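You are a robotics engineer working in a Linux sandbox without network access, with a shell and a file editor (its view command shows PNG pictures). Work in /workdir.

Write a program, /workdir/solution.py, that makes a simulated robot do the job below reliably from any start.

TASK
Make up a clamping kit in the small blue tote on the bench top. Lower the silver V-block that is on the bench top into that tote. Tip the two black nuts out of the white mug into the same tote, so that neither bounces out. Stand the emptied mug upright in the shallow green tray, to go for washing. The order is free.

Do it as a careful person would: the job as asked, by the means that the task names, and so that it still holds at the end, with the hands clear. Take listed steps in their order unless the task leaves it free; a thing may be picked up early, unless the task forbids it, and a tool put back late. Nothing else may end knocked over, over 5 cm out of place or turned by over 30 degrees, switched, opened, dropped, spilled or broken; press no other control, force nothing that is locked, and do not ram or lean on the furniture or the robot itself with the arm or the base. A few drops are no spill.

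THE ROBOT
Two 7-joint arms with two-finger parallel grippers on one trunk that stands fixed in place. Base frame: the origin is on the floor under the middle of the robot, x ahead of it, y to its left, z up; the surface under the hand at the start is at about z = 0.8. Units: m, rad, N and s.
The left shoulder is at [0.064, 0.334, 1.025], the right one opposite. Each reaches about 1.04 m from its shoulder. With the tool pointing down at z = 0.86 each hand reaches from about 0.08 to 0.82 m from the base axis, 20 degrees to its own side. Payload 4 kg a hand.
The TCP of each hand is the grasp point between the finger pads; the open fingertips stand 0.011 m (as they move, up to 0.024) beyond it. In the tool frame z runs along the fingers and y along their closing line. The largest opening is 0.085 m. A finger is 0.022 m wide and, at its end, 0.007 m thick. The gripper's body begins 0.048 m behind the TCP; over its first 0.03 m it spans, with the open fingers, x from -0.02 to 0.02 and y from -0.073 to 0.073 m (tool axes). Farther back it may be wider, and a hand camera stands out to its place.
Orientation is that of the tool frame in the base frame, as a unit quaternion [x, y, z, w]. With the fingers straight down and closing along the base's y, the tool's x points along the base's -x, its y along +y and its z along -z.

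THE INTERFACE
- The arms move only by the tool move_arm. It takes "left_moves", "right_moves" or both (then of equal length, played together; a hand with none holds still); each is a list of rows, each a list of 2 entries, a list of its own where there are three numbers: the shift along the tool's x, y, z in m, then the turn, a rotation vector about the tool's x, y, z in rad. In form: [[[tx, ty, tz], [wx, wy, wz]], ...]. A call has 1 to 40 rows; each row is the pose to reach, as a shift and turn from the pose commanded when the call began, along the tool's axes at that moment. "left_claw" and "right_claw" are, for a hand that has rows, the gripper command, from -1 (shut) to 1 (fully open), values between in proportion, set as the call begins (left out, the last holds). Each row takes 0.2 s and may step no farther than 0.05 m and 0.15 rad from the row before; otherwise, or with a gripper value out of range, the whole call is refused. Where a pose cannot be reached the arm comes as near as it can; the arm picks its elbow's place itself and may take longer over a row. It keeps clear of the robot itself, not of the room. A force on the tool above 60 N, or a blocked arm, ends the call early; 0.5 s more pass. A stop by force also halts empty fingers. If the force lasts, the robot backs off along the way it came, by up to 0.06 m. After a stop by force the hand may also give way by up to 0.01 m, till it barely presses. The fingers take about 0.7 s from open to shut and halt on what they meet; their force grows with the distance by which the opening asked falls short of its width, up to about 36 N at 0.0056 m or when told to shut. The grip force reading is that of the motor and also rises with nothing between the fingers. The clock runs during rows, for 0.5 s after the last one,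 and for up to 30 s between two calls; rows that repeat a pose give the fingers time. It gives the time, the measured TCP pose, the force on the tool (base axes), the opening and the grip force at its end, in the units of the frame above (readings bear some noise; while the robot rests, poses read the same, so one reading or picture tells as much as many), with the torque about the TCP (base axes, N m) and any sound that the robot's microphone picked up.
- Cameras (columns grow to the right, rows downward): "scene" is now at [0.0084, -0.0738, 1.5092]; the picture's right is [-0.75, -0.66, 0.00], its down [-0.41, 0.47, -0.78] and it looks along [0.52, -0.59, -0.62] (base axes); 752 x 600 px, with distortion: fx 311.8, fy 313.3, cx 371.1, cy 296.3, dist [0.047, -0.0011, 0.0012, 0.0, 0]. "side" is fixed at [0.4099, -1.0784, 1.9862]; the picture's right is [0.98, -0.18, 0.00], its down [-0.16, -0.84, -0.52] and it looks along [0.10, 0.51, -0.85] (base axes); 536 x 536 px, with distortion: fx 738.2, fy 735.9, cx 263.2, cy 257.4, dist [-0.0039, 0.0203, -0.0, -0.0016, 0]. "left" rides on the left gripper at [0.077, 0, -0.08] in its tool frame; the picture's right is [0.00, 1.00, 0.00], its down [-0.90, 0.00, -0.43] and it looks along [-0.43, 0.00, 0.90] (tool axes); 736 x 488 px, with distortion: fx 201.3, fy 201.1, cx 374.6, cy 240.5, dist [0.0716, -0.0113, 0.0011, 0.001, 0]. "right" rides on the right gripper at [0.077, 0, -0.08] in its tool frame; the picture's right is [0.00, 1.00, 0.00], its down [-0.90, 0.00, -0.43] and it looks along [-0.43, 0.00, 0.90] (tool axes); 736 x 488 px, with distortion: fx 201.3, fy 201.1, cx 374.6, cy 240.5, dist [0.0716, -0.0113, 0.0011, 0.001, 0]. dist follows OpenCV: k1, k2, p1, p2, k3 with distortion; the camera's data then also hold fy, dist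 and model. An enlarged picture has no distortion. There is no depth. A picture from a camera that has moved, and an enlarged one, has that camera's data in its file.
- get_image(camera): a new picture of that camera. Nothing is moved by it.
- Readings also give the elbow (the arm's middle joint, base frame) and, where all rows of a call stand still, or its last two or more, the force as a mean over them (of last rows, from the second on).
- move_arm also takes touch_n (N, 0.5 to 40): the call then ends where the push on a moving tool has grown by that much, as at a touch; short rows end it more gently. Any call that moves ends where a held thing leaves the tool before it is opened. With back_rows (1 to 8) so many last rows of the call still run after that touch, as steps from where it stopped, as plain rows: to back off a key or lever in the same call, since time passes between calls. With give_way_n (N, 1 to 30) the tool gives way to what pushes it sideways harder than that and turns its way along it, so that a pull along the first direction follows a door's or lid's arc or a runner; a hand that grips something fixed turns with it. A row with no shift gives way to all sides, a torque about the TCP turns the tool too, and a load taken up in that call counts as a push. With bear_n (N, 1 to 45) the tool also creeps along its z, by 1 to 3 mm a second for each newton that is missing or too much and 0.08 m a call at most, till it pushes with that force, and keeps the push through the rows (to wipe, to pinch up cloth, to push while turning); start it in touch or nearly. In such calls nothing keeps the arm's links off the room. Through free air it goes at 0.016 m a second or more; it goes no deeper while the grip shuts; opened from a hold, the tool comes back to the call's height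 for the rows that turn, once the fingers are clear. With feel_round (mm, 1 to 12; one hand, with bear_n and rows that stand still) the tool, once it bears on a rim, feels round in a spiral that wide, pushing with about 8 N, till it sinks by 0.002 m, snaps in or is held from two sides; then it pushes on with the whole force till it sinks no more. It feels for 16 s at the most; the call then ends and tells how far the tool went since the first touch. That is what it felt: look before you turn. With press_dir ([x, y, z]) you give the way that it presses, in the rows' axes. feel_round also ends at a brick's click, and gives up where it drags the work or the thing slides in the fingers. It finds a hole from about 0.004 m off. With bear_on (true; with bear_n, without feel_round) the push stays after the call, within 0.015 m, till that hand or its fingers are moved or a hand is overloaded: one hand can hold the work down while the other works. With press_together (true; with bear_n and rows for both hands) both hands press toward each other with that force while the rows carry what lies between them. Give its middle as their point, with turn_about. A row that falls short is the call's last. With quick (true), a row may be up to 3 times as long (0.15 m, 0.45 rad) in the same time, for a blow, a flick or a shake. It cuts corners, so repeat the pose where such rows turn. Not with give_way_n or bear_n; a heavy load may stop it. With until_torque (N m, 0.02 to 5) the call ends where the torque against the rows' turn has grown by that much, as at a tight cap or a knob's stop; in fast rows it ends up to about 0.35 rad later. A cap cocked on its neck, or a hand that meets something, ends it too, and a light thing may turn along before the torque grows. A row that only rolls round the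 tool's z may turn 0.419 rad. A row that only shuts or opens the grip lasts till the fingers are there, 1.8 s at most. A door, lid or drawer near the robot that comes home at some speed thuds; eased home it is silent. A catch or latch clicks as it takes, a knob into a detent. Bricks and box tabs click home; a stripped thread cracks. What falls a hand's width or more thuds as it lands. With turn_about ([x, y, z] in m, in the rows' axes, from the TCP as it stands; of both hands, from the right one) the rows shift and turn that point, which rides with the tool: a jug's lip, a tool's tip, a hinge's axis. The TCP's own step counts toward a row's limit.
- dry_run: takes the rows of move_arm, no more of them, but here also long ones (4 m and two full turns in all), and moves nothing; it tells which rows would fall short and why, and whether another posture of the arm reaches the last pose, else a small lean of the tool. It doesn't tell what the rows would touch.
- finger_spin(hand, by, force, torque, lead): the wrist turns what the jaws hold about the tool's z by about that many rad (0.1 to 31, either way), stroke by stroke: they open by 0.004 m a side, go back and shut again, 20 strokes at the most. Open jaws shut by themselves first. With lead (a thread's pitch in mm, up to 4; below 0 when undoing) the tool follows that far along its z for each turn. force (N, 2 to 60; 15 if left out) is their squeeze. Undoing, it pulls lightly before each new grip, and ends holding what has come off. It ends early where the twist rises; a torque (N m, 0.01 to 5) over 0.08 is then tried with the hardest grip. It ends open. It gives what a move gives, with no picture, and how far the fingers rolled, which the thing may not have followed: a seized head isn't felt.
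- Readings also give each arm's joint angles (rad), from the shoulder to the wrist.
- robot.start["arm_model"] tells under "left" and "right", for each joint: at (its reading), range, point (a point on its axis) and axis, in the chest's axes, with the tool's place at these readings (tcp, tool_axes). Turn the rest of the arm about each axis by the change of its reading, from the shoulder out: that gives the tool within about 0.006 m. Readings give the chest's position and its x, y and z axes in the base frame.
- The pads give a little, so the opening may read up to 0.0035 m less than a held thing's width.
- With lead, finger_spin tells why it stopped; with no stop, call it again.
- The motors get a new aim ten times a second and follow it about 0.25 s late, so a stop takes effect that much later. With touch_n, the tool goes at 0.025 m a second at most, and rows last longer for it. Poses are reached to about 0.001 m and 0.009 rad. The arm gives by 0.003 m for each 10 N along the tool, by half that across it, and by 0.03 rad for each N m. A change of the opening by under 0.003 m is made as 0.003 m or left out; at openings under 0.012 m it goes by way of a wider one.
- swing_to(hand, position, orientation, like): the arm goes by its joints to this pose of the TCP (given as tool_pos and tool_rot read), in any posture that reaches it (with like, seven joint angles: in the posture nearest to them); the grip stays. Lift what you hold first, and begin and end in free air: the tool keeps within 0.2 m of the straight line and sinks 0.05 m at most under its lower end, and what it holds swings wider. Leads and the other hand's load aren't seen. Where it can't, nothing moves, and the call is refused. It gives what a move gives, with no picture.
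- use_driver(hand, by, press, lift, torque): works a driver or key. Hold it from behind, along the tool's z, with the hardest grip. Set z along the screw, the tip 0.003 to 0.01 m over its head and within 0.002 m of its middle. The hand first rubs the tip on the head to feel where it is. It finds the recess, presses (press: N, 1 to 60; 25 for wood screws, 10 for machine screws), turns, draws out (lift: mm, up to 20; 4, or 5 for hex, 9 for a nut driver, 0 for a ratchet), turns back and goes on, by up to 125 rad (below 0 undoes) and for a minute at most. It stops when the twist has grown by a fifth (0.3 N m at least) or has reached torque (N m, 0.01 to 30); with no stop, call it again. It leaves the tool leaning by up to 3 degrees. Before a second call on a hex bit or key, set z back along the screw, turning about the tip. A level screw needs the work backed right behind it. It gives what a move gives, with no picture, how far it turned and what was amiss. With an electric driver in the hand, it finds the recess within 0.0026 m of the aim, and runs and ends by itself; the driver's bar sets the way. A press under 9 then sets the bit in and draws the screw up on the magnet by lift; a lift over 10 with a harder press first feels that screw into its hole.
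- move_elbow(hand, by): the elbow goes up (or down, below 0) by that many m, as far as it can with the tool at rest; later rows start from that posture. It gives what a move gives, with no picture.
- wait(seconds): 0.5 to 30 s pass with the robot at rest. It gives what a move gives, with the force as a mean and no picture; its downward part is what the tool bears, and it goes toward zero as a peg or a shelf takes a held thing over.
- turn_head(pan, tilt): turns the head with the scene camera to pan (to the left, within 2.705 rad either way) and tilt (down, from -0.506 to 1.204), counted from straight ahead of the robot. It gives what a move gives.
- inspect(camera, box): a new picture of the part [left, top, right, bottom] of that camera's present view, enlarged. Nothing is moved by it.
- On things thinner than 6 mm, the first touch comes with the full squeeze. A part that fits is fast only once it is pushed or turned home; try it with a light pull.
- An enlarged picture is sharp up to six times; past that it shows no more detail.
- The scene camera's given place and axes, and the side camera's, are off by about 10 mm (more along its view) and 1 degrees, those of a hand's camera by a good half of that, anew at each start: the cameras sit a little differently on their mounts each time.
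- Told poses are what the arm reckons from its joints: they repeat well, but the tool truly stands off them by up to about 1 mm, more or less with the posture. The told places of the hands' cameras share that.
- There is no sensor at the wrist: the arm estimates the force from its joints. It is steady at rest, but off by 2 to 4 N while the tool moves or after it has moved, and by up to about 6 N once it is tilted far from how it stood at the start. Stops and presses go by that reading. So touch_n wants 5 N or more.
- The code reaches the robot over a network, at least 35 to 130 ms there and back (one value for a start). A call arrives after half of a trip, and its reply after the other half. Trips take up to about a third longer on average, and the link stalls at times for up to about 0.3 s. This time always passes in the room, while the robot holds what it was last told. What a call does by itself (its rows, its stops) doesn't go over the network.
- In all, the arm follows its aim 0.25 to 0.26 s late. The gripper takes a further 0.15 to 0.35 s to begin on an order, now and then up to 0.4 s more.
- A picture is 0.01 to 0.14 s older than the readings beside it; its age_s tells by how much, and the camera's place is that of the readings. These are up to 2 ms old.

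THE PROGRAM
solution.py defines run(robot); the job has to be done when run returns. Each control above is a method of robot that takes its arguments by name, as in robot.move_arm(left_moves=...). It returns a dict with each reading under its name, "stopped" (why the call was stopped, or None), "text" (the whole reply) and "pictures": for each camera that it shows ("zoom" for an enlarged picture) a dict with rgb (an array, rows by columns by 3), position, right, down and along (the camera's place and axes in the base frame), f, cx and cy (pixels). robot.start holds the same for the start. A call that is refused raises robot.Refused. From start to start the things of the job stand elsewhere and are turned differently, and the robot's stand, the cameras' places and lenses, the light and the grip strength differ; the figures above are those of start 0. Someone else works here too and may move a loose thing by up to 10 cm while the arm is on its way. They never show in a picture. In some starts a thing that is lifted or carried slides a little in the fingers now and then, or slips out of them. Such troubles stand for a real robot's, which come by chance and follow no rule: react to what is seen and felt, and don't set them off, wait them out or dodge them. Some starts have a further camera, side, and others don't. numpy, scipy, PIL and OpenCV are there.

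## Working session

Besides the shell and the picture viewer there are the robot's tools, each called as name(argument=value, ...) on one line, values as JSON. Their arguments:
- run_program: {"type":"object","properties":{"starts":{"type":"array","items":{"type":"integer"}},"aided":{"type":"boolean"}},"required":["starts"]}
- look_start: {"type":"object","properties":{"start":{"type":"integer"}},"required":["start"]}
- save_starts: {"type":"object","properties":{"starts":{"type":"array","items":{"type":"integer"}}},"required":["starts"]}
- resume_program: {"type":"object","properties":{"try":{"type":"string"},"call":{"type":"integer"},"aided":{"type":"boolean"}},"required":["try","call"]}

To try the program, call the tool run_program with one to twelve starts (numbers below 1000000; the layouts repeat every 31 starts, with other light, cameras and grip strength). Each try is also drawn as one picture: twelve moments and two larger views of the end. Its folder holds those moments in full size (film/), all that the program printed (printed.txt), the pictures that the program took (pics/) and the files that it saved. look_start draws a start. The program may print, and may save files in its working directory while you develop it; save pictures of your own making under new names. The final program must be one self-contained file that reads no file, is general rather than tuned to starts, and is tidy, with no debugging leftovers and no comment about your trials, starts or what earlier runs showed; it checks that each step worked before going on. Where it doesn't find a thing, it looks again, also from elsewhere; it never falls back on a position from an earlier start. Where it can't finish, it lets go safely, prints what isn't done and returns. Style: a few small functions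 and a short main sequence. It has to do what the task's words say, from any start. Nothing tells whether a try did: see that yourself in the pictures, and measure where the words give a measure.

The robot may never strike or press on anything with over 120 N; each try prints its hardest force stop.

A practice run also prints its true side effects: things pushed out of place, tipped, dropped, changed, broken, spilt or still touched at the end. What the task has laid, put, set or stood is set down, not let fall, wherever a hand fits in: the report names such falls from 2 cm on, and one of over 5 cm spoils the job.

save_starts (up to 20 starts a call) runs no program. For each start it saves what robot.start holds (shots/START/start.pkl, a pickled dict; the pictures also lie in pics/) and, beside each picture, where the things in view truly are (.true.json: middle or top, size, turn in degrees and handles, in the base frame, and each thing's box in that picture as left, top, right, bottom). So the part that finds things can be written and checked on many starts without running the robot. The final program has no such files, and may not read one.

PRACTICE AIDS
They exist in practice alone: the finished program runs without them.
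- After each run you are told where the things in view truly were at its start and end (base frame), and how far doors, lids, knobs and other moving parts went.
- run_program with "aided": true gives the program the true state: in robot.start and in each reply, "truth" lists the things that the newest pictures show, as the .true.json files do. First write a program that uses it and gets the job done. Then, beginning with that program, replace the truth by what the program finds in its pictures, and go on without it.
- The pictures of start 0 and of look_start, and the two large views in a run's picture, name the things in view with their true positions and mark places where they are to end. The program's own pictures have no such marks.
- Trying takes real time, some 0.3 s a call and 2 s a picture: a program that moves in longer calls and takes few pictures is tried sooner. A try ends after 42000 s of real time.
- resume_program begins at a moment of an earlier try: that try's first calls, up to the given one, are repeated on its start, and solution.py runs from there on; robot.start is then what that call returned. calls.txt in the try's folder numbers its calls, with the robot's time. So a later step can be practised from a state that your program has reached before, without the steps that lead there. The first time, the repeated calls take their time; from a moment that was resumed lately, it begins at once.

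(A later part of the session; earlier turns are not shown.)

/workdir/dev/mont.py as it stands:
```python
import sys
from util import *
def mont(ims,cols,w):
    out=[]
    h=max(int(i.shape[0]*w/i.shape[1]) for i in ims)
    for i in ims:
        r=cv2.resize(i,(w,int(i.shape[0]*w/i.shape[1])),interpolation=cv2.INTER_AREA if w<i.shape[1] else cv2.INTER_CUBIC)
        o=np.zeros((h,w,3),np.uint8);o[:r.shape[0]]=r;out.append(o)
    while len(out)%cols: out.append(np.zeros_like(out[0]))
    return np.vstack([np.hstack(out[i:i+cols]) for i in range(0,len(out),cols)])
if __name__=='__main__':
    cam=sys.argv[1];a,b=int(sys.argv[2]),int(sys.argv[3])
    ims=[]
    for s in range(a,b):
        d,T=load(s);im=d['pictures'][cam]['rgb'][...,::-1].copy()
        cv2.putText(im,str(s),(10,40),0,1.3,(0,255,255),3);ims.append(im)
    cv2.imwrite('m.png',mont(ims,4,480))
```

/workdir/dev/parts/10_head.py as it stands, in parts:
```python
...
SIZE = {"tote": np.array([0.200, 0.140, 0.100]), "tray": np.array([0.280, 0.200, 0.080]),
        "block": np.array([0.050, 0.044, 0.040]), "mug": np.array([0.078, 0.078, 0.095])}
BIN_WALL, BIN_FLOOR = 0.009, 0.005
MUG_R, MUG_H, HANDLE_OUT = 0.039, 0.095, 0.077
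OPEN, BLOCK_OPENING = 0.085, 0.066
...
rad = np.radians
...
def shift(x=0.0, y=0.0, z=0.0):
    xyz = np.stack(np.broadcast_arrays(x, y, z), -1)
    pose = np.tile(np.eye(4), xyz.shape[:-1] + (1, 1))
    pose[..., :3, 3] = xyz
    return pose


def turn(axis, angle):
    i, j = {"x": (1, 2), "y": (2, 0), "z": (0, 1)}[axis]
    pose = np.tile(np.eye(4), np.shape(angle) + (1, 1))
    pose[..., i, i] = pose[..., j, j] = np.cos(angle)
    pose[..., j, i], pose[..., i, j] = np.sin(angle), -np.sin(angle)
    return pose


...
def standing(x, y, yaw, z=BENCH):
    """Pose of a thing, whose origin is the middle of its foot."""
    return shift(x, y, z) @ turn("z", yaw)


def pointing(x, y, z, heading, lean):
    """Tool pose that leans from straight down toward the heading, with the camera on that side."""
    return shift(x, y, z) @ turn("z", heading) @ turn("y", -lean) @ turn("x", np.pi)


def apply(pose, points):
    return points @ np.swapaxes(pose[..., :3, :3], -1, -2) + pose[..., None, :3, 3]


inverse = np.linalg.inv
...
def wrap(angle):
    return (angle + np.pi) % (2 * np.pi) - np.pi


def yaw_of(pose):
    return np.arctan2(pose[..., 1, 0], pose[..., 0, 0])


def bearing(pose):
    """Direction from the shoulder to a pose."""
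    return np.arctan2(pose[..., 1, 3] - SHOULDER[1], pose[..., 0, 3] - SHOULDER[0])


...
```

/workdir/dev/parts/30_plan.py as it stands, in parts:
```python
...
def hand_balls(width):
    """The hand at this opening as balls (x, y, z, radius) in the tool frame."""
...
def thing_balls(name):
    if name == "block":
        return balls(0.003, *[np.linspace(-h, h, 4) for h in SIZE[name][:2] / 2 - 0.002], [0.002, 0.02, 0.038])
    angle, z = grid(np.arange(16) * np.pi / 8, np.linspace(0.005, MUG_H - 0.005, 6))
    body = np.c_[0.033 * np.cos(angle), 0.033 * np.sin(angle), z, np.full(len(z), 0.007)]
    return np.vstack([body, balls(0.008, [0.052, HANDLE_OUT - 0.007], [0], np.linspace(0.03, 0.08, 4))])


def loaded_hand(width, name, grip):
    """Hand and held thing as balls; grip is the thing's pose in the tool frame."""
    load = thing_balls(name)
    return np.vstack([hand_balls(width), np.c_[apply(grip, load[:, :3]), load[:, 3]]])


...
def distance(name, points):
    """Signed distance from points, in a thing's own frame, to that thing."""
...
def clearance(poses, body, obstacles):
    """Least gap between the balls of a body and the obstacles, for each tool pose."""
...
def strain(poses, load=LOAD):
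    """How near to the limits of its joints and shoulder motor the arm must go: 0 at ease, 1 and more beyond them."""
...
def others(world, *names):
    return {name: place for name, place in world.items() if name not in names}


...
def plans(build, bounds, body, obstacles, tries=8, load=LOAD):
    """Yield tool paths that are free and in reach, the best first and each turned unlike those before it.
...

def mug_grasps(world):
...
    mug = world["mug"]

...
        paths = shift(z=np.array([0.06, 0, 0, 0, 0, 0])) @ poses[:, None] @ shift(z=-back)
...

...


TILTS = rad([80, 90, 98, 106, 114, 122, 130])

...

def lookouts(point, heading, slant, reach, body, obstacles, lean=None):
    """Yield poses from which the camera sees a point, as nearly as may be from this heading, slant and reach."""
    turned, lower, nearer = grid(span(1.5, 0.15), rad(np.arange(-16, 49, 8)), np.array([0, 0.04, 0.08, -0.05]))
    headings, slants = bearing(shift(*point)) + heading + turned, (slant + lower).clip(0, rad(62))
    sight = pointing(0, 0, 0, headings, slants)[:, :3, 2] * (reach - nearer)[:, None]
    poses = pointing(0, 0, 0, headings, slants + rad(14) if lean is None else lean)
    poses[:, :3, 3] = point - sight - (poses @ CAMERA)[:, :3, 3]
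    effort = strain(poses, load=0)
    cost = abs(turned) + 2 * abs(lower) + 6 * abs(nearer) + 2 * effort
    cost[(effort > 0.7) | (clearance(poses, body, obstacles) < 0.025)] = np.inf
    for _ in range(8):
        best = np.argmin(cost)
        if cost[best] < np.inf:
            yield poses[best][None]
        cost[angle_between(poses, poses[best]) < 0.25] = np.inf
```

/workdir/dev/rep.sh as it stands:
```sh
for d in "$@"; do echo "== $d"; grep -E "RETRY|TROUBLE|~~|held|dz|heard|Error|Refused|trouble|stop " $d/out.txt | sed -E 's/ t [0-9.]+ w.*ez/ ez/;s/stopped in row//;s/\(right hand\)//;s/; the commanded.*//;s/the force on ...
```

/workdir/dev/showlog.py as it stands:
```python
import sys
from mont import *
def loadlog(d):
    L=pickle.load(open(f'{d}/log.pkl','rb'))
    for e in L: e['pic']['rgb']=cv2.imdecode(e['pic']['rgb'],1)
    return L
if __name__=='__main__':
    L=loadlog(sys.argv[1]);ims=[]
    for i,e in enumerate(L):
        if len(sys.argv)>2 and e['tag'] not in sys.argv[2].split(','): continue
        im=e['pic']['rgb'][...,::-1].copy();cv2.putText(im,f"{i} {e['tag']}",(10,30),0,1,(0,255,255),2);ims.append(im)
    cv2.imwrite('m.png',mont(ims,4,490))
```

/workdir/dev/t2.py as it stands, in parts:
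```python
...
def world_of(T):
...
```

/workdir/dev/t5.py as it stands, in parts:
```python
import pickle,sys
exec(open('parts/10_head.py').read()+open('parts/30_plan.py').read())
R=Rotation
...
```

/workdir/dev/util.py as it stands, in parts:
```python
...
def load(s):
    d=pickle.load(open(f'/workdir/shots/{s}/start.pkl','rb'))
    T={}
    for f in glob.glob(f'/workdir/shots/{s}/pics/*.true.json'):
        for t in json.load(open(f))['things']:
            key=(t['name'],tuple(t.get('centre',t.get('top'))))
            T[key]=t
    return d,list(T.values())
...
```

```bash
cd /workdir/dev && python - <<'EOF'
s=open('parts/30_plan.py').read()
a=s.index('def mug_grasps');b=s.index('TILTS =')
new='''def mug_grasps(world):
    """Paths to a low, slanted hold across the mug, so deep in the hand that the mug can't swivel."""
    mug = world["mug"]

    def build(heading, lean, depth):
        short = 0.0425 - 0.048 * np.sin(lean) + 0.02 * np.cos(lean)
        poses = standing(mug[0, 3], mug[1, 3], heading + bearing(mug), mug[2, 3] + MUG_H - depth)
        poses = poses @ pointing(-short, 0, 0, 0, lean)
        back = np.array([0.08, 0.08, 0.06, 0.04, 0.02, 0])
        paths = shift(z=np.array([0.06, 0, 0, 0, 0, 0])) @ poses[:, None] @ shift(z=-back)
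        return paths, 4 * abs(rad(69) - lean) + 0.3 * abs(heading) + 100 * abs(depth - 0.046)

    bounds = [(-2.6, 2.6), rad([62, 76]), (0.04, 0.05)]
    return plans(build, bounds, hand_balls(OPEN), {**others(world, "mug"), "handle": mug}, load=0)


'''
open('parts/30_plan.py','w').write(s[:a]+new+s[b:])
EOF
cat parts/10_head.py parts/30_plan.py parts/40_arm.py aided_main.py > ../solution.py; cat a.txt b.txt
```

```text
0 (-75, 69) z0.849 low0.826 c41 s0.2|pour z0.890 c15 s0.0|tray(-29, 69) c11 s0.2
1 (-70, 69) z0.849 low0.826 c26 s0.2|pour z0.890 c14 s0.3|tray(1, 69) c11 s0.2
2 (-83, 65) z0.849 low0.833 c-2 s0.1|pour z0.898 c14 s0.0|tray(-62, 65) c14 s0.2
3 (-76, 69) z0.849 low0.826 c40 s0.2|pour z0.891 c14 s0.0|tray(34, 69) c10 s0.4
4 (-71, 69) z0.849 low0.826 c41 s0.2|pour z0.906 c14 s0.0|tray(24, 69) c11 s0.2
5 (-77, 69) z0.849 low0.826 c42 s0.2|pour z0.890 c14 s0.1|tray(71, 69) c11 s0.1
6 (-69, 69) z0.849 low0.826 c40 s0.2|pour z0.891 c15 s0.0|tray(70, 69) c11 s0.6
7 (-72, 69) z0.849 low0.826 c35 s0.2|pour z0.896 c15 s0.4|tray(-72, 69) c11 s0.2
8 (-74, 69) z0.849 low0.826 c16 s0.3|pour z0.891 c14 s0.2|tray(-67, 69) c10 s0.2
9 (-73, 69) z0.849 low0.826 c32 s0.2|pour z0.889 c14 s0.1|tray(-19, 69) c11 s0.2
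10 (-76, 69) z0.849 low0.826 c41 s0.2|pour z0.892 c14 s0.0|tray(6, 69) c10 s0.2
11 (-77, 69) z0.849 low0.826 c46 s0.2|pour z0.892 c15 s0.0|tray(-64, 69) c10 s0.1
12 (-76, 69) z0.849 low0.826 c18 s0.3|pour z0.892 c14 s0.0|tray(16, 69) c10 s0.3
13 (-77, 69) z0.849 low0.826 c46 s0.3|pour z0.892 c14 s0.0|tray(80, 69) c10 s0.0
14 (-74, 69) z0.849 low0.826 c34 s0.2|pour z0.903 c14 s0.0|tray(-30, 69) c11 s0.2
15 (-76, 69) z0.849 low0.826 c45 s0.2|pour z0.892 c14 s0.2|tray(69, 69) c10 s0.1
16 (-78, 69) z0.849 low0.826 c45 s0.3|pour z0.892 c14 s0.1|tray(-55, 69) c10 s0.3
17 (-75, 69) z0.849 low0.826 c38 s0.2|pour z0.892 c15 s0.2|tray(78, 69) c11 s0.5
18 (-59, 69) z0.849 low0.826 c14 s0.7|pour z0.891 c15 s0.0|tray(26, 69) c11 s0.4
19 (-71, 69) z0.849 low0.826 c41 s0.2|pour z0.891 c13 s0.0|tray(46, 69) c11 s0.2
20 (-10, 69) z0.849 low0.826 c16 s0.3|pour z0.904 c15 s0.6|tray(65, 69) c11 s0.8
21 (-67, 69) z0.849 low0.826 c15 s0.4|pour z0.890 c14 s0.2|tray(-75, 69) c11 s0.1
22 (-64, 69) z0.849 low0.826 c29 s0.2|pour z0.903 c14 s0.6|tray(40, 69) c11 s0.1
23 (-44, 69) z0.849 low0.826 c5 s0.9|pour z0.900 c15 s0.0|tray(51, 69) c10 s0.6
24 (-74, 69) z0.849 low0.826 c16 s0.2|pour z0.894 c14 s0.0|tray(-32, 69) c11 s0.3
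25 (-77, 69) z0.849 low0.826 c46 s0.3|pour z0.890 c14 s0.0|tray(-50, 69) c10 s0.2
26 (-75, 69) z0.849 low0.826 c44 s0.2|pour z0.893 c15 s0.2|tray(-16, 69) c10 s0.2
27 (-75, 69) z0.849 low0.826 c38 s0.2|pour z0.890 c14 s0.0|tray(17, 69) c11 s0.2
28 (-61, 69) z0.849 low0.826 c16 s0.4|pour z0.894 c15 s0.1|tray(-28, 69) c11 s0.3
29 (-73, 69) z0.849 low0.826 c16 s0.3|pour z0.905 c14 s0.0|tray(-37, 69) c11 s0.4
30 (-11, 69) z0.849 low0.826 c16 s0.3|pour z0.906 c14 s0.7|tray(-24, 69) c8 s1.5
```

run_program(starts=[37,56,2,23], aided=true)

```text
start 37: the program ran to its end; ended at 136 s after 71 calls; force stops 0; side effects: none; picture: runs/014_start37/film.png
truly, at the start (base frame, m): vee block middle [0.747, -0.521, 0.82], turned -124.0 degrees; small parts tote middle [0.405, -0.634, 0.85], turned 42.0 degrees; mug middle [0.571, -0.438, 0.847], turned -90.0 degrees; tee nut middle [0.571, -0.436, 0.816], turned -90.0 degrees; flange nut middle [0.571, -0.404, 0.815], turned -90.0 degrees; finished parts tote top [0.791, -0.224, 0.805], turned -69.0 degrees; die block middle [0.472, -0.091, 0.81], turned -89.0 degrees; die block middle [0.471, -0.001, 0.81], turned -93.0 degrees; die block middle [0.472, -0.179, 0.81], turned -90.0 degrees; die block middle [0.551, -0.09, 0.81], turned -88.0 degrees; die block middle [0.551, -0.002, 0.81], turned -88.0 degrees; die block middle [0.552, -0.179, 0.81], turned -89.0 degrees; die block middle [0.473, -0.272, 0.81], turned -91.0 degrees; die block middle [0.552, -0.271, 0.81], turned -86.0 degrees
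truly, at the end (base frame, m): vee block middle [0.793, -0.564, 0.82], turned -124.0 degrees; small parts tote middle [0.408, -0.63, 0.85], turned 41.0 degrees; mug middle [0.851, -0.271, 0.852], turned -48.0 degrees; tee nut middle [0.433, -0.561, 0.814], turned -13.0 degrees; flange nut middle [0.434, -0.659, 0.817], turned 28.0 degrees; finished parts tote top [0.791, -0.224, 0.805], turned -69.0 degrees; grey rag middle [0.363, -0.853, 0.807], its own corners [[0.399, -0.802, 0.801], [0.423, -0.88, 0.809], [0.381, -0.958, 0.801], [0.287, -0.815, 0.761]], 62% lying open; die block middle [0.473, -0.272, 0.81], turned -91.0 degrees; die block middle [0.552, -0.271, 0.81], turned -86.0 degrees
truly, parts that move: grinding room bench first drawer slides from 0 (shut) to 372 (open) mm: 0 at the start, 0 to 0 on the way, 0 at the end; grinding room bench second drawer slides from 0 (shut) to 372 (open) mm: 0 at the start, 0 to 0 on the way, 0 at the end

start 56: the program ran to its end; ended at 113 s after 71 calls; force stops 0; side effects: none; picture: runs/014_start56/film.png
truly, at the start (base frame, m): vee block middle [0.712, -0.752, 0.82], turned 136.0 degrees; small parts tote middle [0.567, -0.657, 0.85], turned -72.0 degrees; mug middle [0.426, -0.438, 0.847], turned -90.0 degrees; tee nut middle [0.426, -0.436, 0.816], turned -90.0 degrees; flange nut middle [0.426, -0.404, 0.815], turned -90.0 degrees; finished parts tote top [0.753, -0.257, 0.805], turned -79.0 degrees; die block middle [0.406, -0.09, 0.81], turned -88.0 degrees; die block middle [0.405, -0.002, 0.81], turned -88.0 degrees; die block middle [0.326, -0.091, 0.81], turned -89.0 degrees; die block middle [0.406, -0.179, 0.81], turned -89.0 degrees; die block middle [0.325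, -0.001, 0.81], turned -93.0 degrees; die block middle [0.326, -0.179, 0.81], turned -90.0 degrees; die block middle [0.406, -0.271, 0.81], turned -86.0 degrees; die block middle [0.327, -0.272, 0.81], turned -91.0 degrees
truly, at the end (base frame, m): vee block middle [0.588, -0.68, 0.825], turned 163.0 degrees; small parts tote middle [0.567, -0.657, 0.85], turned -72.0 degrees; mug middle [0.816, -0.328, 0.852], turned -46.0 degrees; tee nut middle [0.578, -0.589, 0.819], turned -14.0 degrees; flange nut middle [0.555, -0.615, 0.817], turned 23.0 degrees; finished parts tote top [0.753, -0.258, 0.805], turned -79.0 degrees; grey rag middle [0.363, -0.853, 0.807], its own corners [[0.399, -0.802, 0.801], [0.423, -0.88, 0.809], [0.381, -0.958, 0.801], [0.287, -0.815, 0.761]], 62% lying open; die block middle [0.406, -0.271, 0.81], turned -86.0 degrees
truly, parts that move: grinding room bench first drawer slides from 0 (shut) to 372 (open) mm: 0 at the start, 0 to 0 on the way, 0 at the end; grinding room bench second drawer slides from 0 (shut) to 372 (open) mm: 0 at the start, 0 to 0 on the way, 0 at the end

start 2: the program ran to its end; ended at 166 s after 89 calls; force stops 0; side effects: none; picture: runs/014_start2/film.png
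truly, at the start (base frame, m): vee block middle [0.841, -0.632, 0.82], turned -166.0 degrees; small parts tote middle [0.475, -0.476, 0.85], turned 82.0 degrees; mug middle [0.621, -0.438, 0.847], turned -90.0 degrees; flange nut middle [0.621, -0.404, 0.815], turned -90.0 degrees; finished parts tote top [0.789, -0.271, 0.805], turned -84.0 degrees; die block middle [0.521, -0.091, 0.81], turned -89.0 degrees; die block middle [0.521, -0.001, 0.81], turned -93.0 degrees; die block middle [0.521, -0.179, 0.81], turned -90.0 degrees; die block middle [0.601, -0.09, 0.81], turned -88.0 degrees; die block middle [0.601, -0.002, 0.81], turned -88.0 degrees
truly, at the end (base frame, m): vee block middle [0.482, -0.505, 0.825], turned 138.0 degrees; small parts tote middle [0.475, -0.477, 0.85], turned 82.0 degrees; mug middle [0.821, -0.212, 0.852], turned 69.0 degrees; tee nut middle [0.414, -0.544, 0.814], turned 91.0 degrees; flange nut middle [0.434, -0.491, 0.813], turned -77.0 degrees; finished parts tote top [0.791, -0.278, 0.805], turned -83.0 degrees; die block middle [0.522, -0.272, 0.81], turned -91.0 degrees; die block middle [0.601, -0.271, 0.81], turned -86.0 degrees; die block middle [0.521, -0.179, 0.81], turned -90.0 degrees; die block middle [0.601, -0.179, 0.81], turned -89.0 degrees; grinding room bench first drawer middle [0.496, -0.287, 0.671], slid to 0.0 (shut 0.0, open 0.372)
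truly, parts that move: grinding room bench first drawer slides from 0 (shut) to 372 (open) mm: 0 at the start, 0 to 0 on the way, 0 at the end

start 23: the program ran to its end; ended at 80 s after 51 calls; force stops 0; side effects: none; picture: runs/014_start23/film.png
truly, at the start (base frame, m): vee block middle [0.5, -0.719, 0.82], turned 156.0 degrees; small parts tote middle [0.45, -0.593, 0.85], turned 180.0 degrees; mug middle [0.422, -0.438, 0.847], turned -90.0 degrees; tee nut middle [0.422, -0.436, 0.816], turned -90.0 degrees; flange nut middle [0.422, -0.404, 0.815], turned -90.0 degrees; finished parts tote top [0.592, -0.269, 0.805], turned 83.0 degrees; die block middle [0.401, -0.002, 0.81], turned -88.0 degrees; die block middle [0.402, -0.09, 0.81], turned -88.0 degrees; die block middle [0.321, -0.001, 0.81], turned -93.0 degrees; die block middle [0.322, -0.091, 0.81], turned -89.0 degrees; die block middle [0.323, -0.272, 0.81], turned -91.0 degrees; die block middle [0.402, -0.179, 0.81], turned -89.0 degrees; die block middle [0.402, -0.271, 0.81], turned -86.0 degrees; die block middle [0.322, -0.179, 0.81], turned -90.0 degrees
truly, at the end (base frame, m): vee block middle [0.465, -0.592, 0.825], turned -147.0 degrees; small parts tote middle [0.45, -0.593, 0.85], turned 180.0 degrees; mug middle [0.422, -0.438, 0.847], turned -90.0 degrees; tee nut middle [0.422, -0.436, 0.816], turned -90.0 degrees; flange nut middle [0.422, -0.404, 0.815], turned -90.0 degrees; finished parts tote top [0.592, -0.269, 0.805], turned 83.0 degrees; die block middle [0.402, -0.271, 0.81], turned -86.0 degrees; die block middle [0.323, -0.272, 0.81], turned -91.0 degrees; die block middle [0.402, -0.179, 0.81], turned -89.0 degrees; die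 block middle [0.322, -0.179, 0.81], turned -90.0 degrees; finished parts tote middle [0.592, -0.269, 0.84], turned 83.0 degrees; die block middle [0.402, -0.09, 0.81], turned -88.0 degrees; die block middle [0.322, -0.091, 0.81], turned -89.0 degrees; grinding room bench first drawer middle [0.496, -0.287, 0.671], slid to 0.0 (shut 0.0, open 0.372)
truly, parts that move: grinding room bench first drawer slides from 0 (shut) to 372 (open) mm: 0 at the start, 0 to 0 on the way, 0 at the end; grinding room bench second drawer slides from 0 (shut) to 372 (open) mm: 0 at the start, 0 to 0 on the way, 0 at the end
```

```bash
cd /workdir/runs && sh ../dev/rep.sh 014_start37 014_start56 014_start2 014_start23; echo; cut -c1-220 014_start37/out.txt | head -30; echo; cut -c1-220 014_start23/out.txt | tail
```

```text
== 014_start37
 ~~ heldblock B (array([ 0.747, -0.521, 0.82 ]), -124.0, 'preblockz') -> [ 0.793 -0.564 0.82 ] -124.0 0; stop None; dz [-0.0008 0.0001 -0.0072]; heldmug mug [ 7. 3. 22.] 0; ready mug [ 7. 3. 23.] 80;tilt 106 ez 1.39 None ['heard: thud, thud']; ~~ poured small parts tote (array([ 0.405, -0.634, 0.85 ]), 42.0, 'ready') -> [ 0.408 -0.63 0.85 ] 41.0 0; poured mug [ 6. 3. 22.] 0; seetray mug [ 6. 4. 23.] 0; overtray mug [ 6. 3. 21.] 0; stop 15 : touch; dz [0. 0.0006 0.0006];
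== 014_start56
 heldblock B [ 2. -1. 18.] 0; overtote B [ 2. -1. 18.] 0; stop 15 : touch; dz [ 0.0004 -0.0006 0. ]; heldmug mug [ 7. -0. 23.] 0; ready mug [ 6. 0. 25.] 77;tilt 114 ez 1.26 None ['heard: thud'];tilt 122 ez 1.21 None ['heard: thud']; poured mug [13. -0. 32.] 15; seetray mug [13. -0. 31.] 15; overtray mug [14. -0. 32.] 15; stop 15 : touch; dz [ 0.0007 -0. 0.008 ];
== 014_start2
RETRY the arm stopped: 10 : the thing left the tool;retry ez 1.29 10 : the thing left the tool; the comm []; ~~ slipped B (array([ 0.841, -0.632, 0.82 ]), -166.0, 'preblockz') -> [ 0.82 -0.594 0.82 ] 141.0 0; heldblock B [-2. 0. 11.] 0; overtote B [-0. 0. 11.] 16; stop 15 : touch; dz [ 0.001 -0.0005 -0.0005]; heldmug mug [11. 0. 27.] 0; ~~ heldmug finished parts tote (array([ 0.789, -0.271, 0.84 ]), -84.0, 'premug') -> [ 0.791 -0.278 0.805] -83.0 None; ready mug [ 9. 0. 27.] 80;tilt 114 ez 1.35 None ['heard: thud']; poured mug [12. -0. 28.] 3; seetray mug [12. 1. 29.] 4; overtray mug [13. -0. 29.] 4; stop 15 : touch; dz [-0.0002 -0.0001 0.0026];
== 014_start23
 heldblock B [-1. -0. 15.] 0; overtote B [-1. 1. 15.] 0; stop 15 : touch; dz [0.0004 0.0006 0. ];RETRY found no way that the arm can reach;TROUBLE found no way that the arm can reach;trouble ez 1.37 None [];

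at block t 36.1 w 0.0659 ff 0.0 F [-1.3, 0.3, 0.2] q [-0.2  1.2  0.4  0.6 -0.3  1.4 -0.2] ez 1.19 None []
gripped t 38.0 w 0.0 ff 17.6 F [-1.0, 0.3, 0.1] q [-0.2  1.2  0.4  0.6 -0.3  1.4 -0.2] ez 1.19 None []
lifted t 41.8 w 0.0 ff 17.9 F [-1.4, 0.7, -0.5] q [-0.2  1.   0.4  0.6 -0.3  1.6 -0.2] ez 1.25 None []
   ~~ heldblock vee block (array([ 0.747, -0.521,  0.82 ]), -124.0, 'preblockz') -> [ 0.793 -0.564  0.82 ] -124.0 0
   stop None
touch t 51.7 w 0.0 ff 12.3 F [-1.6, 2.2, 3.7] q [-0.5  0.6  0.3  1.8 -0.3  0.7  0.7] ez 1.37 None []
  dz [-0.0008  0.0001 -0.0072]
at mug t 66.5 w 0.0851 ff 0.0 F [-0.7, 1.5, 0.2] q [ 1.   1.3  1.   1.7  0.4  0.8 -2.1] ez 1.15 None []
gripped t 68.6 w 0.0781 ff 21.8 F [-0.5, 1.5, 0.5] q [ 1.   1.3  1.   1.7  0.4  0.8 -2.1] ez 1.15 None []
    grip [ 7.  3. 22.]
lifted t 72.6 w 0.0781 ff 21.5 F [-1.1, 0.1, -3.8] q [ 1.   1.   1.1  1.7  0.5  0.9 -1.9] ez 1.24 None []
    held heldmug mug [ 7.  3. 22.] 0
ready t 93.2 w 0.0781 ff 21.6 F [0.7, 1.2, -4.0] q [-0.5  0.2  0.2  1.8  0.2  0.9  1.2] ez 1.43 None []
    held ready mug [ 7.  3. 23.] 80
tilt 90 t 94.7 w 0.0781 ff 21.7 F [-0.8, 0.0, -2.3] q [-0.3  0.3  0.3  1.8  0.4  0.9  1. ] ez 1.42 None []
tilt 98 t 95.9 w 0.0781 ff 21.8 F [0.4, 0.8, -3.1] q [-0.2  0.4  0.3  1.8  0.5  1.   0.8] ez 1.41 None []
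tilt 106 t 97.0 w 0.0781 ff 21.7 F [-1.7, -1.0, -0.8] q [-0.1  0.5  0.3  1.8  0.6  1.1  0.7] ez 1.39 None ['heard: thud, thud']
tilt 114 t 98.2 w 0.0781 ff 21.5 F [-1.9, -0.4, 0.2] q [-0.   0.6  0.3  1.7  0.7  1.2  0.6] ez 1.37 None []
tilt 122 t 99.4 w 0.0781 ff 21.3 F [-0.6, -0.6, 0.5] q [0.  0.7 0.3 1.7 0.7 1.3 0.6] ez 1.35 None []
tilt 130 t 100.7 w 0.0781 ff 21.8 F [-1.5, 0.4, -0.7] q [0.1 0.8 0.4 1.7 0.7 1.3 0.6] ez 1.32 None []
back t 107.8 w 0.0781 ff 21.1 F [-1.8, 0.6, -2.0] q [ 1.   1.   1.1  1.7  0.4  0.9 -1.9] ez 1.23 None []
   ~~ poured small parts tote (array([ 0.405, -0.634,  0.85 ]), 42.0, 'ready') -> [ 0.408 -0.63   0.85 ] 41.0 0
    held poured mug [ 6.  3. 22.] 0
    held seetray mug [ 6.  4. 23.] 0
    held overtray mug [ 6.  3. 21.] 0
   stop stopped in row 15 (right hand): the force on the tool changed by as much as was asked; the commanded pose now lies on the row's line, as far along as the tool got
touch t 128.8 w 0.0781 ff 21.7 F [-2.7, -0.1, -1.7] q [ 0.9  1.4  1.   1.3  0.5  0.4 -1.8] ez 1.10 stopped in row 15 (right hand): the force on the tool changed by as mu []
  dz [0.     0.0006 0.0006]
DONE [('tee nut', [0.433, -0.561, 0.814]), ('flange nut', [0.434, -0.659, 0.817])]

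lifted t 43.0 w 0.0499 ff 41.9 F [-0.4, 0.2, -5.5] q [-0.9  0.8 -0.5  1.1  0.3  1.4 -1.5] ez 1.33 None []
    held heldblock vee block [-1. -0. 15.] 0
    held overtote vee block [-1.  1. 15.] 0
   stop stopped in row 15 (right hand): the force on the tool changed by as much as was asked; the commanded pose now lies on the row's line, as far along as the tool got
touch t 52.1 w 0.0499 ff 41.2 F [-0.6, 1.0, -0.6] q [-1.   0.8 -0.7  1.7  0.6  0.9 -0.9] ez 1.33 stopped in row 15 (right hand): the force on the tool changed by as mu []
  dz [0.0004 0.0006 0.    ]
RETRY found no way that the arm can reach
retry t 79.6 w 0.0853 ff 0.1 F [-0.2, 1.1, 0.8] q [-1.9 -0.6 -1.   2.  -0.6  1.3  0.5] ez 1.37 None []
TROUBLE found no way that the arm can reach
trouble t 79.6 w 0.0853 ff 0.1 F [-0.2, 1.1, 0.8] q [-1.9 -0.6 -1.   2.  -0.6  1.3  0.5] ez 1.37 None []
```

```bash
cd /workdir/dev && cat > t11.py <<'EOF'
import t2
from t2 import *
def mug_grasps(world):
    mug = world["mug"]
    def build(heading, lean):
        depth = np.interp(lean, rad([42, 60, 68, 69]), [0.028, 0.030, 0.035, 0.046])
        poses = standing(mug[0, 3], mug[1, 3], heading + bearing(mug), mug[2, 3] + MUG_H - depth)
        poses = poses @ pointing(-0.005*np.sin(lean), 0, 0, 0, lean)
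        back = np.array([0.08, 0.08, 0.06, 0.04, 0.02, 0])
        paths = shift(z=np.array([0.06, 0, 0, 0, 0, 0])) @ poses[:, None] @ shift(z=-back)
        return paths, 2 * abs(rad(69) - lean) + 0.3 * abs(heading) - 60 * depth
    return plans(build, [(-2.6, 2.6), rad([42, 76])], hand_balls(OPEN), {**others(world, "mug"), "handle": mug}, load=0)
def pourings(world, grip,K):
    tote = world["tote"]
    far_side = np.arctan2(*inverse(grip)[1::-1, 2])
    overhang = inverse(grip)[2,3]-0.033
    def build(x, y, heading, roll, height, rise):
        yaw = heading + np.pi + bearing(tote) - yaw_of(tote)
        flight = np.stack([np.c_[x + d * np.cos(yaw), y + d * np.sin(yaw), 0 * x + 0.03] for d in (0, 0.03, 0.06)])
        room = (SIZE["tote"][:2] / 2 - BIN_WALL - abs(flight[..., :2])).min((0, 2))
        apart = distance("block", apply(inverse(world["block"]) @ tote, flight[1:])).min(0)
        cost = 5 * (1 - room / 0.045).clip(0) ** 2 + (1 - apart / 0.03).clip(0, 1) + 50 * height + 5 * rise
        heights = SIZE["tote"][2] + height[:, None] + rise[:, None] * np.array([1, 1, 0.5, 0, 0, 0, 0])
        lips = tote @ standing(x[:, None], y[:, None], yaw[:, None], heights + 0.04 * (TILTS < rad(85)))
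        in_mug = shift(-MUG_R, 0, -MUG_H) @ turn("z", roll - far_side) @ inverse(grip)
        return lips @ turn("y", TILTS) @ in_mug[:, None], cost + 0.1 * abs(heading)+K*overhang*abs(np.cos(roll))
    bounds = [(-0.07, 0.07), (-0.04, 0.04), (-np.pi, np.pi), (-1.7, 1.7), (-0.03, 0.07), (0, 0.06)]
    return plans(build, bounds, loaded_hand(0.078, "mug", grip), others(world, "mug"), tries=14, load=0.4)
for s in eval(sys.argv[1]):
    w=world_of(load(s)[1]);w['block']=w['tote']@shift(0.02,0,0.005)
    g=next(mug_grasps(w),None)
    deg=lambda p:(round(np.degrees(wrap(yaw_of(p)-bearing(p)))),round(np.degrees(np.arccos(-p[2,2]))))
    o=f"{s} {deg(g[-1])} z{g[-1,2,3]:.3f} c{clearance(g,hand_balls(OPEN),{**others(w,'mug'),'handle':w['mug']}).min()*1e3:.0f} s{strain(g).max():.1f}"
    grip=inverse(g[-1])@w['mug']
    for K in (0,100,300):
        p=next(pourings(w,grip,K),None)
        if p is not None:
            m=p[3]@grip;o+=f"|K{K} z{apply(m,thing_balls('mug')[5:96:6,:3])[:,2].min()-.008:.3f} roll{np.degrees(np.arcsin(p[1,2,1])):.0f} c{clearance(p,loaded_hand(.078,'mug',grip),others(w,'mug')).min()*1e3:.0f} s{strain(p).max():.1f}"
    print(o,flush=True)
EOF
(python t11.py "[0,2,4,6,8,20,22]" > a.txt & python t11.py "[1,23,25,30,18,29,7]" > b.txt; wait); cat a.txt b.txt
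```

```text
0 (-74, 69) z0.849 c40 s0.2|K0 z0.890 roll10 c14 s0.0|K100 z0.889 roll18 c14 s0.0|K300 z0.939 roll-90 c15 s0.1
2 (-87, 60) z0.865 c0 s0.1|K0 z0.885 roll28 c12 s0.1|K100 z0.956 roll-90 c14 s0.2|K300 z0.959 roll-90 c16 s0.2
4 (-72, 69) z0.849 c41 s0.2|K0 z0.909 roll51 c16 s0.0|K100 z0.914 roll-71 c14 s0.0|K300 z0.939 roll-89 c14 s0.0
6 (-69, 69) z0.849 c39 s0.2|K0 z0.890 roll8 c14 s0.0|K100 z0.888 roll17 c14 s0.0|K300 z0.939 roll-90 c14 s0.1
8 (-74, 69) z0.849 c16 s0.3|K0 z0.892 roll16 c14 s0.2|K100 z0.904 roll-64 c13 s0.3|K300 z0.939 roll90 c14 s0.2
20 (-10, 69) z0.849 c16 s0.3|K0 z0.905 roll45 c14 s0.5|K100 z0.911 roll63 c13 s0.3|K300 z0.939 roll90 c15 s0.1
22 (-64, 69) z0.849 c30 s0.2|K0 z0.903 roll52 c14 s0.6|K100 z0.909 roll59 c14 s0.4|K300 z0.939 roll89 c14 s0.3
1 (-71, 69) z0.849 c25 s0.2|K0 z0.890 roll5 c15 s0.3|K100 z0.893 roll-24 c14 s0.0|K300 z0.939 roll-90 c15 s0.1
23 (-42, 76) z0.849 c6 s0.9|K0 z0.890 roll48 c14 s0.0|K100 z0.891 roll52 c14 s0.3|K300 z0.923 roll-90 c12 s0.2
25 (-77, 69) z0.849 c46 s0.3|K0 z0.891 roll14 c14 s0.0|K100 z0.892 roll24 c14 s0.0|K300 z0.941 roll90 c14 s0.4
30 (-11, 69) z0.849 c16 s0.3|K0 z0.903 roll-52 c14 s0.5|K100 z0.910 roll-56 c15 s0.4|K300 z0.936 roll-89 c13 s0.1
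18 (-58, 69) z0.849 c14 s0.7|K0 z0.892 roll4 c15 s0.0|K100 z0.889 roll18 c14 s0.0|K300 z0.939 roll-90 c15 s0.1
29 (-73, 69) z0.849 c16 s0.3|K0 z0.907 roll50 c16 s0.0|K100 z0.898 roll56 c13 s0.0|K300 z0.936 roll90 c14 s0.0
7 (-71, 69) z0.849 c37 s0.2|K0 z0.897 roll-29 c15 s0.5|K100 z0.912 roll-62 c15 s0.1|K300 z0.938 roll-89 c15 s0.0
```

```bash
cd /workdir/dev && python - <<'EOF'
s=open('parts/30_plan.py').read()
a=s.index('def mug_grasps');b=s.index('def lookouts')
new='''def mug_grasps(world):
    """Paths to a slanted hold across the mug, as near to its middle as the palm and the room allow."""
    mug = world["mug"]

    def build(heading, lean):
        depth = np.interp(lean, rad([42, 60, 68, 69]), [0.028, 0.030, 0.035, 0.046])
        poses = standing(mug[0, 3], mug[1, 3], heading + bearing(mug), mug[2, 3] + MUG_H - depth)
        poses = poses @ pointing(-0.005 * np.sin(lean), 0, 0, 0, lean)
        back = np.array([0.08, 0.08, 0.06, 0.04, 0.02, 0])
        paths = shift(z=np.array([0.06, 0, 0, 0, 0, 0])) @ poses[:, None] @ shift(z=-back)
        return paths, 2 * abs(rad(69) - lean) + 0.3 * abs(heading) - 60 * depth

    obstacles = {**others(world, "mug"), "handle": mug}
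    return plans(build, [(-2.6, 2.6), rad([42, 76])], hand_balls(OPEN), obstacles, tries=16, load=0)


TILTS = rad([80, 90, 98, 106, 114, 122, 130])


def pourings(world, grip):
    """Paths that tip the held mug about its lip, low over the free part of the tote.

    A mug held far above its centre of mass is tipped sideways, so that its weight can't swivel it in the fingers.
    """
    tote = world["tote"]
    far_side, overhang = np.arctan2(*inverse(grip)[1::-1, 2]), inverse(grip)[2, 3] - 0.033

    def build(x, y, heading, roll, height, rise):
        yaw = heading + np.pi + bearing(tote) - yaw_of(tote)
        flight = np.stack([np.c_[x + d * np.cos(yaw), y + d * np.sin(yaw), 0 * x + 0.03] for d in (0, 0.03, 0.06)])
        room = (SIZE["tote"][:2] / 2 - BIN_WALL - abs(flight[..., :2])).min((0, 2))
        apart = distance("block", apply(inverse(world["block"]) @ tote, flight[1:])).min(0)
        cost = 5 * (1 - room / 0.045).clip(0) ** 2 + (1 - apart / 0.03).clip(0, 1) + 50 * height + 5 * rise
        heights = SIZE["tote"][2] + height[:, None] + rise[:, None] * np.array([1, 1, 0.5, 0, 0, 0, 0])
        lips = tote @ standing(x[:, None], y[:, None], yaw[:, None], heights + 0.04 * (TILTS < rad(85)))
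        in_mug = shift(-MUG_R, 0, -MUG_H) @ turn("z", roll - far_side) @ inverse(grip)
        return lips @ turn("y", TILTS) @ in_mug[:, None], cost + 0.1 * abs(heading) + 110 * abs(overhang * np.cos(roll))

    bounds = [(-0.07, 0.07), (-0.04, 0.04), (-np.pi, np.pi), (-1.7, 1.7), (-0.03, 0.07), (0, 0.06)]
    return plans(build, bounds, loaded_hand(0.078, "mug", grip), others(world, "mug"), tries=14, load=0.4)


'''
open('parts/30_plan.py','w').write(s[:a]+new+s[b:])
EOF
python showlog.py ../runs/014_start56; python showlog.py ../runs/014_start56 >/dev/null; python -c "
from showlog import *
L=loadlog('../runs/014_start56');print([(e['tag'],e['pic']['rgb'].shape) for e in L]);print({k:v for k,v in L[0]['pic'].items() if k!='rgb'});print({k:v for k,v in L[4]['pic'].items() if k!='rgb'})"
```

```text
[('home', (488, 736, 3)), ('survey', (488, 736, 3)), ('survey', (488, 736, 3)), ('survey', (488, 736, 3)), ('block', (486, 736, 3)), ('preblock', (488, 736, 3)), ('preblockz', (486, 736, 3)), ('heldblock', (488, 736, 3)), ('overtote', (488, 736, 3)), ('placed', (488, 736, 3)), ('mug', (486, 736, 3)), ('premug', (488, 736, 3)), ('heldmug', (488, 736, 3)), ('ready', (488, 736, 3)), ('poured', (488, 736, 3)), ('seetray', (488, 736, 3)), ('overtray', (488, 736, 3)), ('stood', (488, 736, 3)), ('final', (486, 736, 3))]
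{'position': array([ 0.4224, -0.3999,  1.2781]), 'right': array([-0.0019, -1.    , -0.0017]), 'down': array([-0.9933,  0.0021, -0.1152]), 'along': array([ 0.1152,  0.0015, -0.9934]), 'f': 201.3, 'cx': 374.6, 'cy': 240.5, 'fy': 201.1, 'dist': array([ 0.0716, -0.0113,  0.0011,  0.001 ,  0.    ]), 'model': 'radial', 'age_s': 0.028}
{'position': array([ 0.6603, -0.739 ,  1.0939]), 'right': array([-0.2667, -0.9638, -0.0019]), 'down': array([-0.9635,  0.2666,  0.0236]), 'along': array([-0.0223,  0.0082, -0.9997]), 'f': 676.6, 'cx': 368.8, 'cy': 387.3, 'age_s': 0.037}
```

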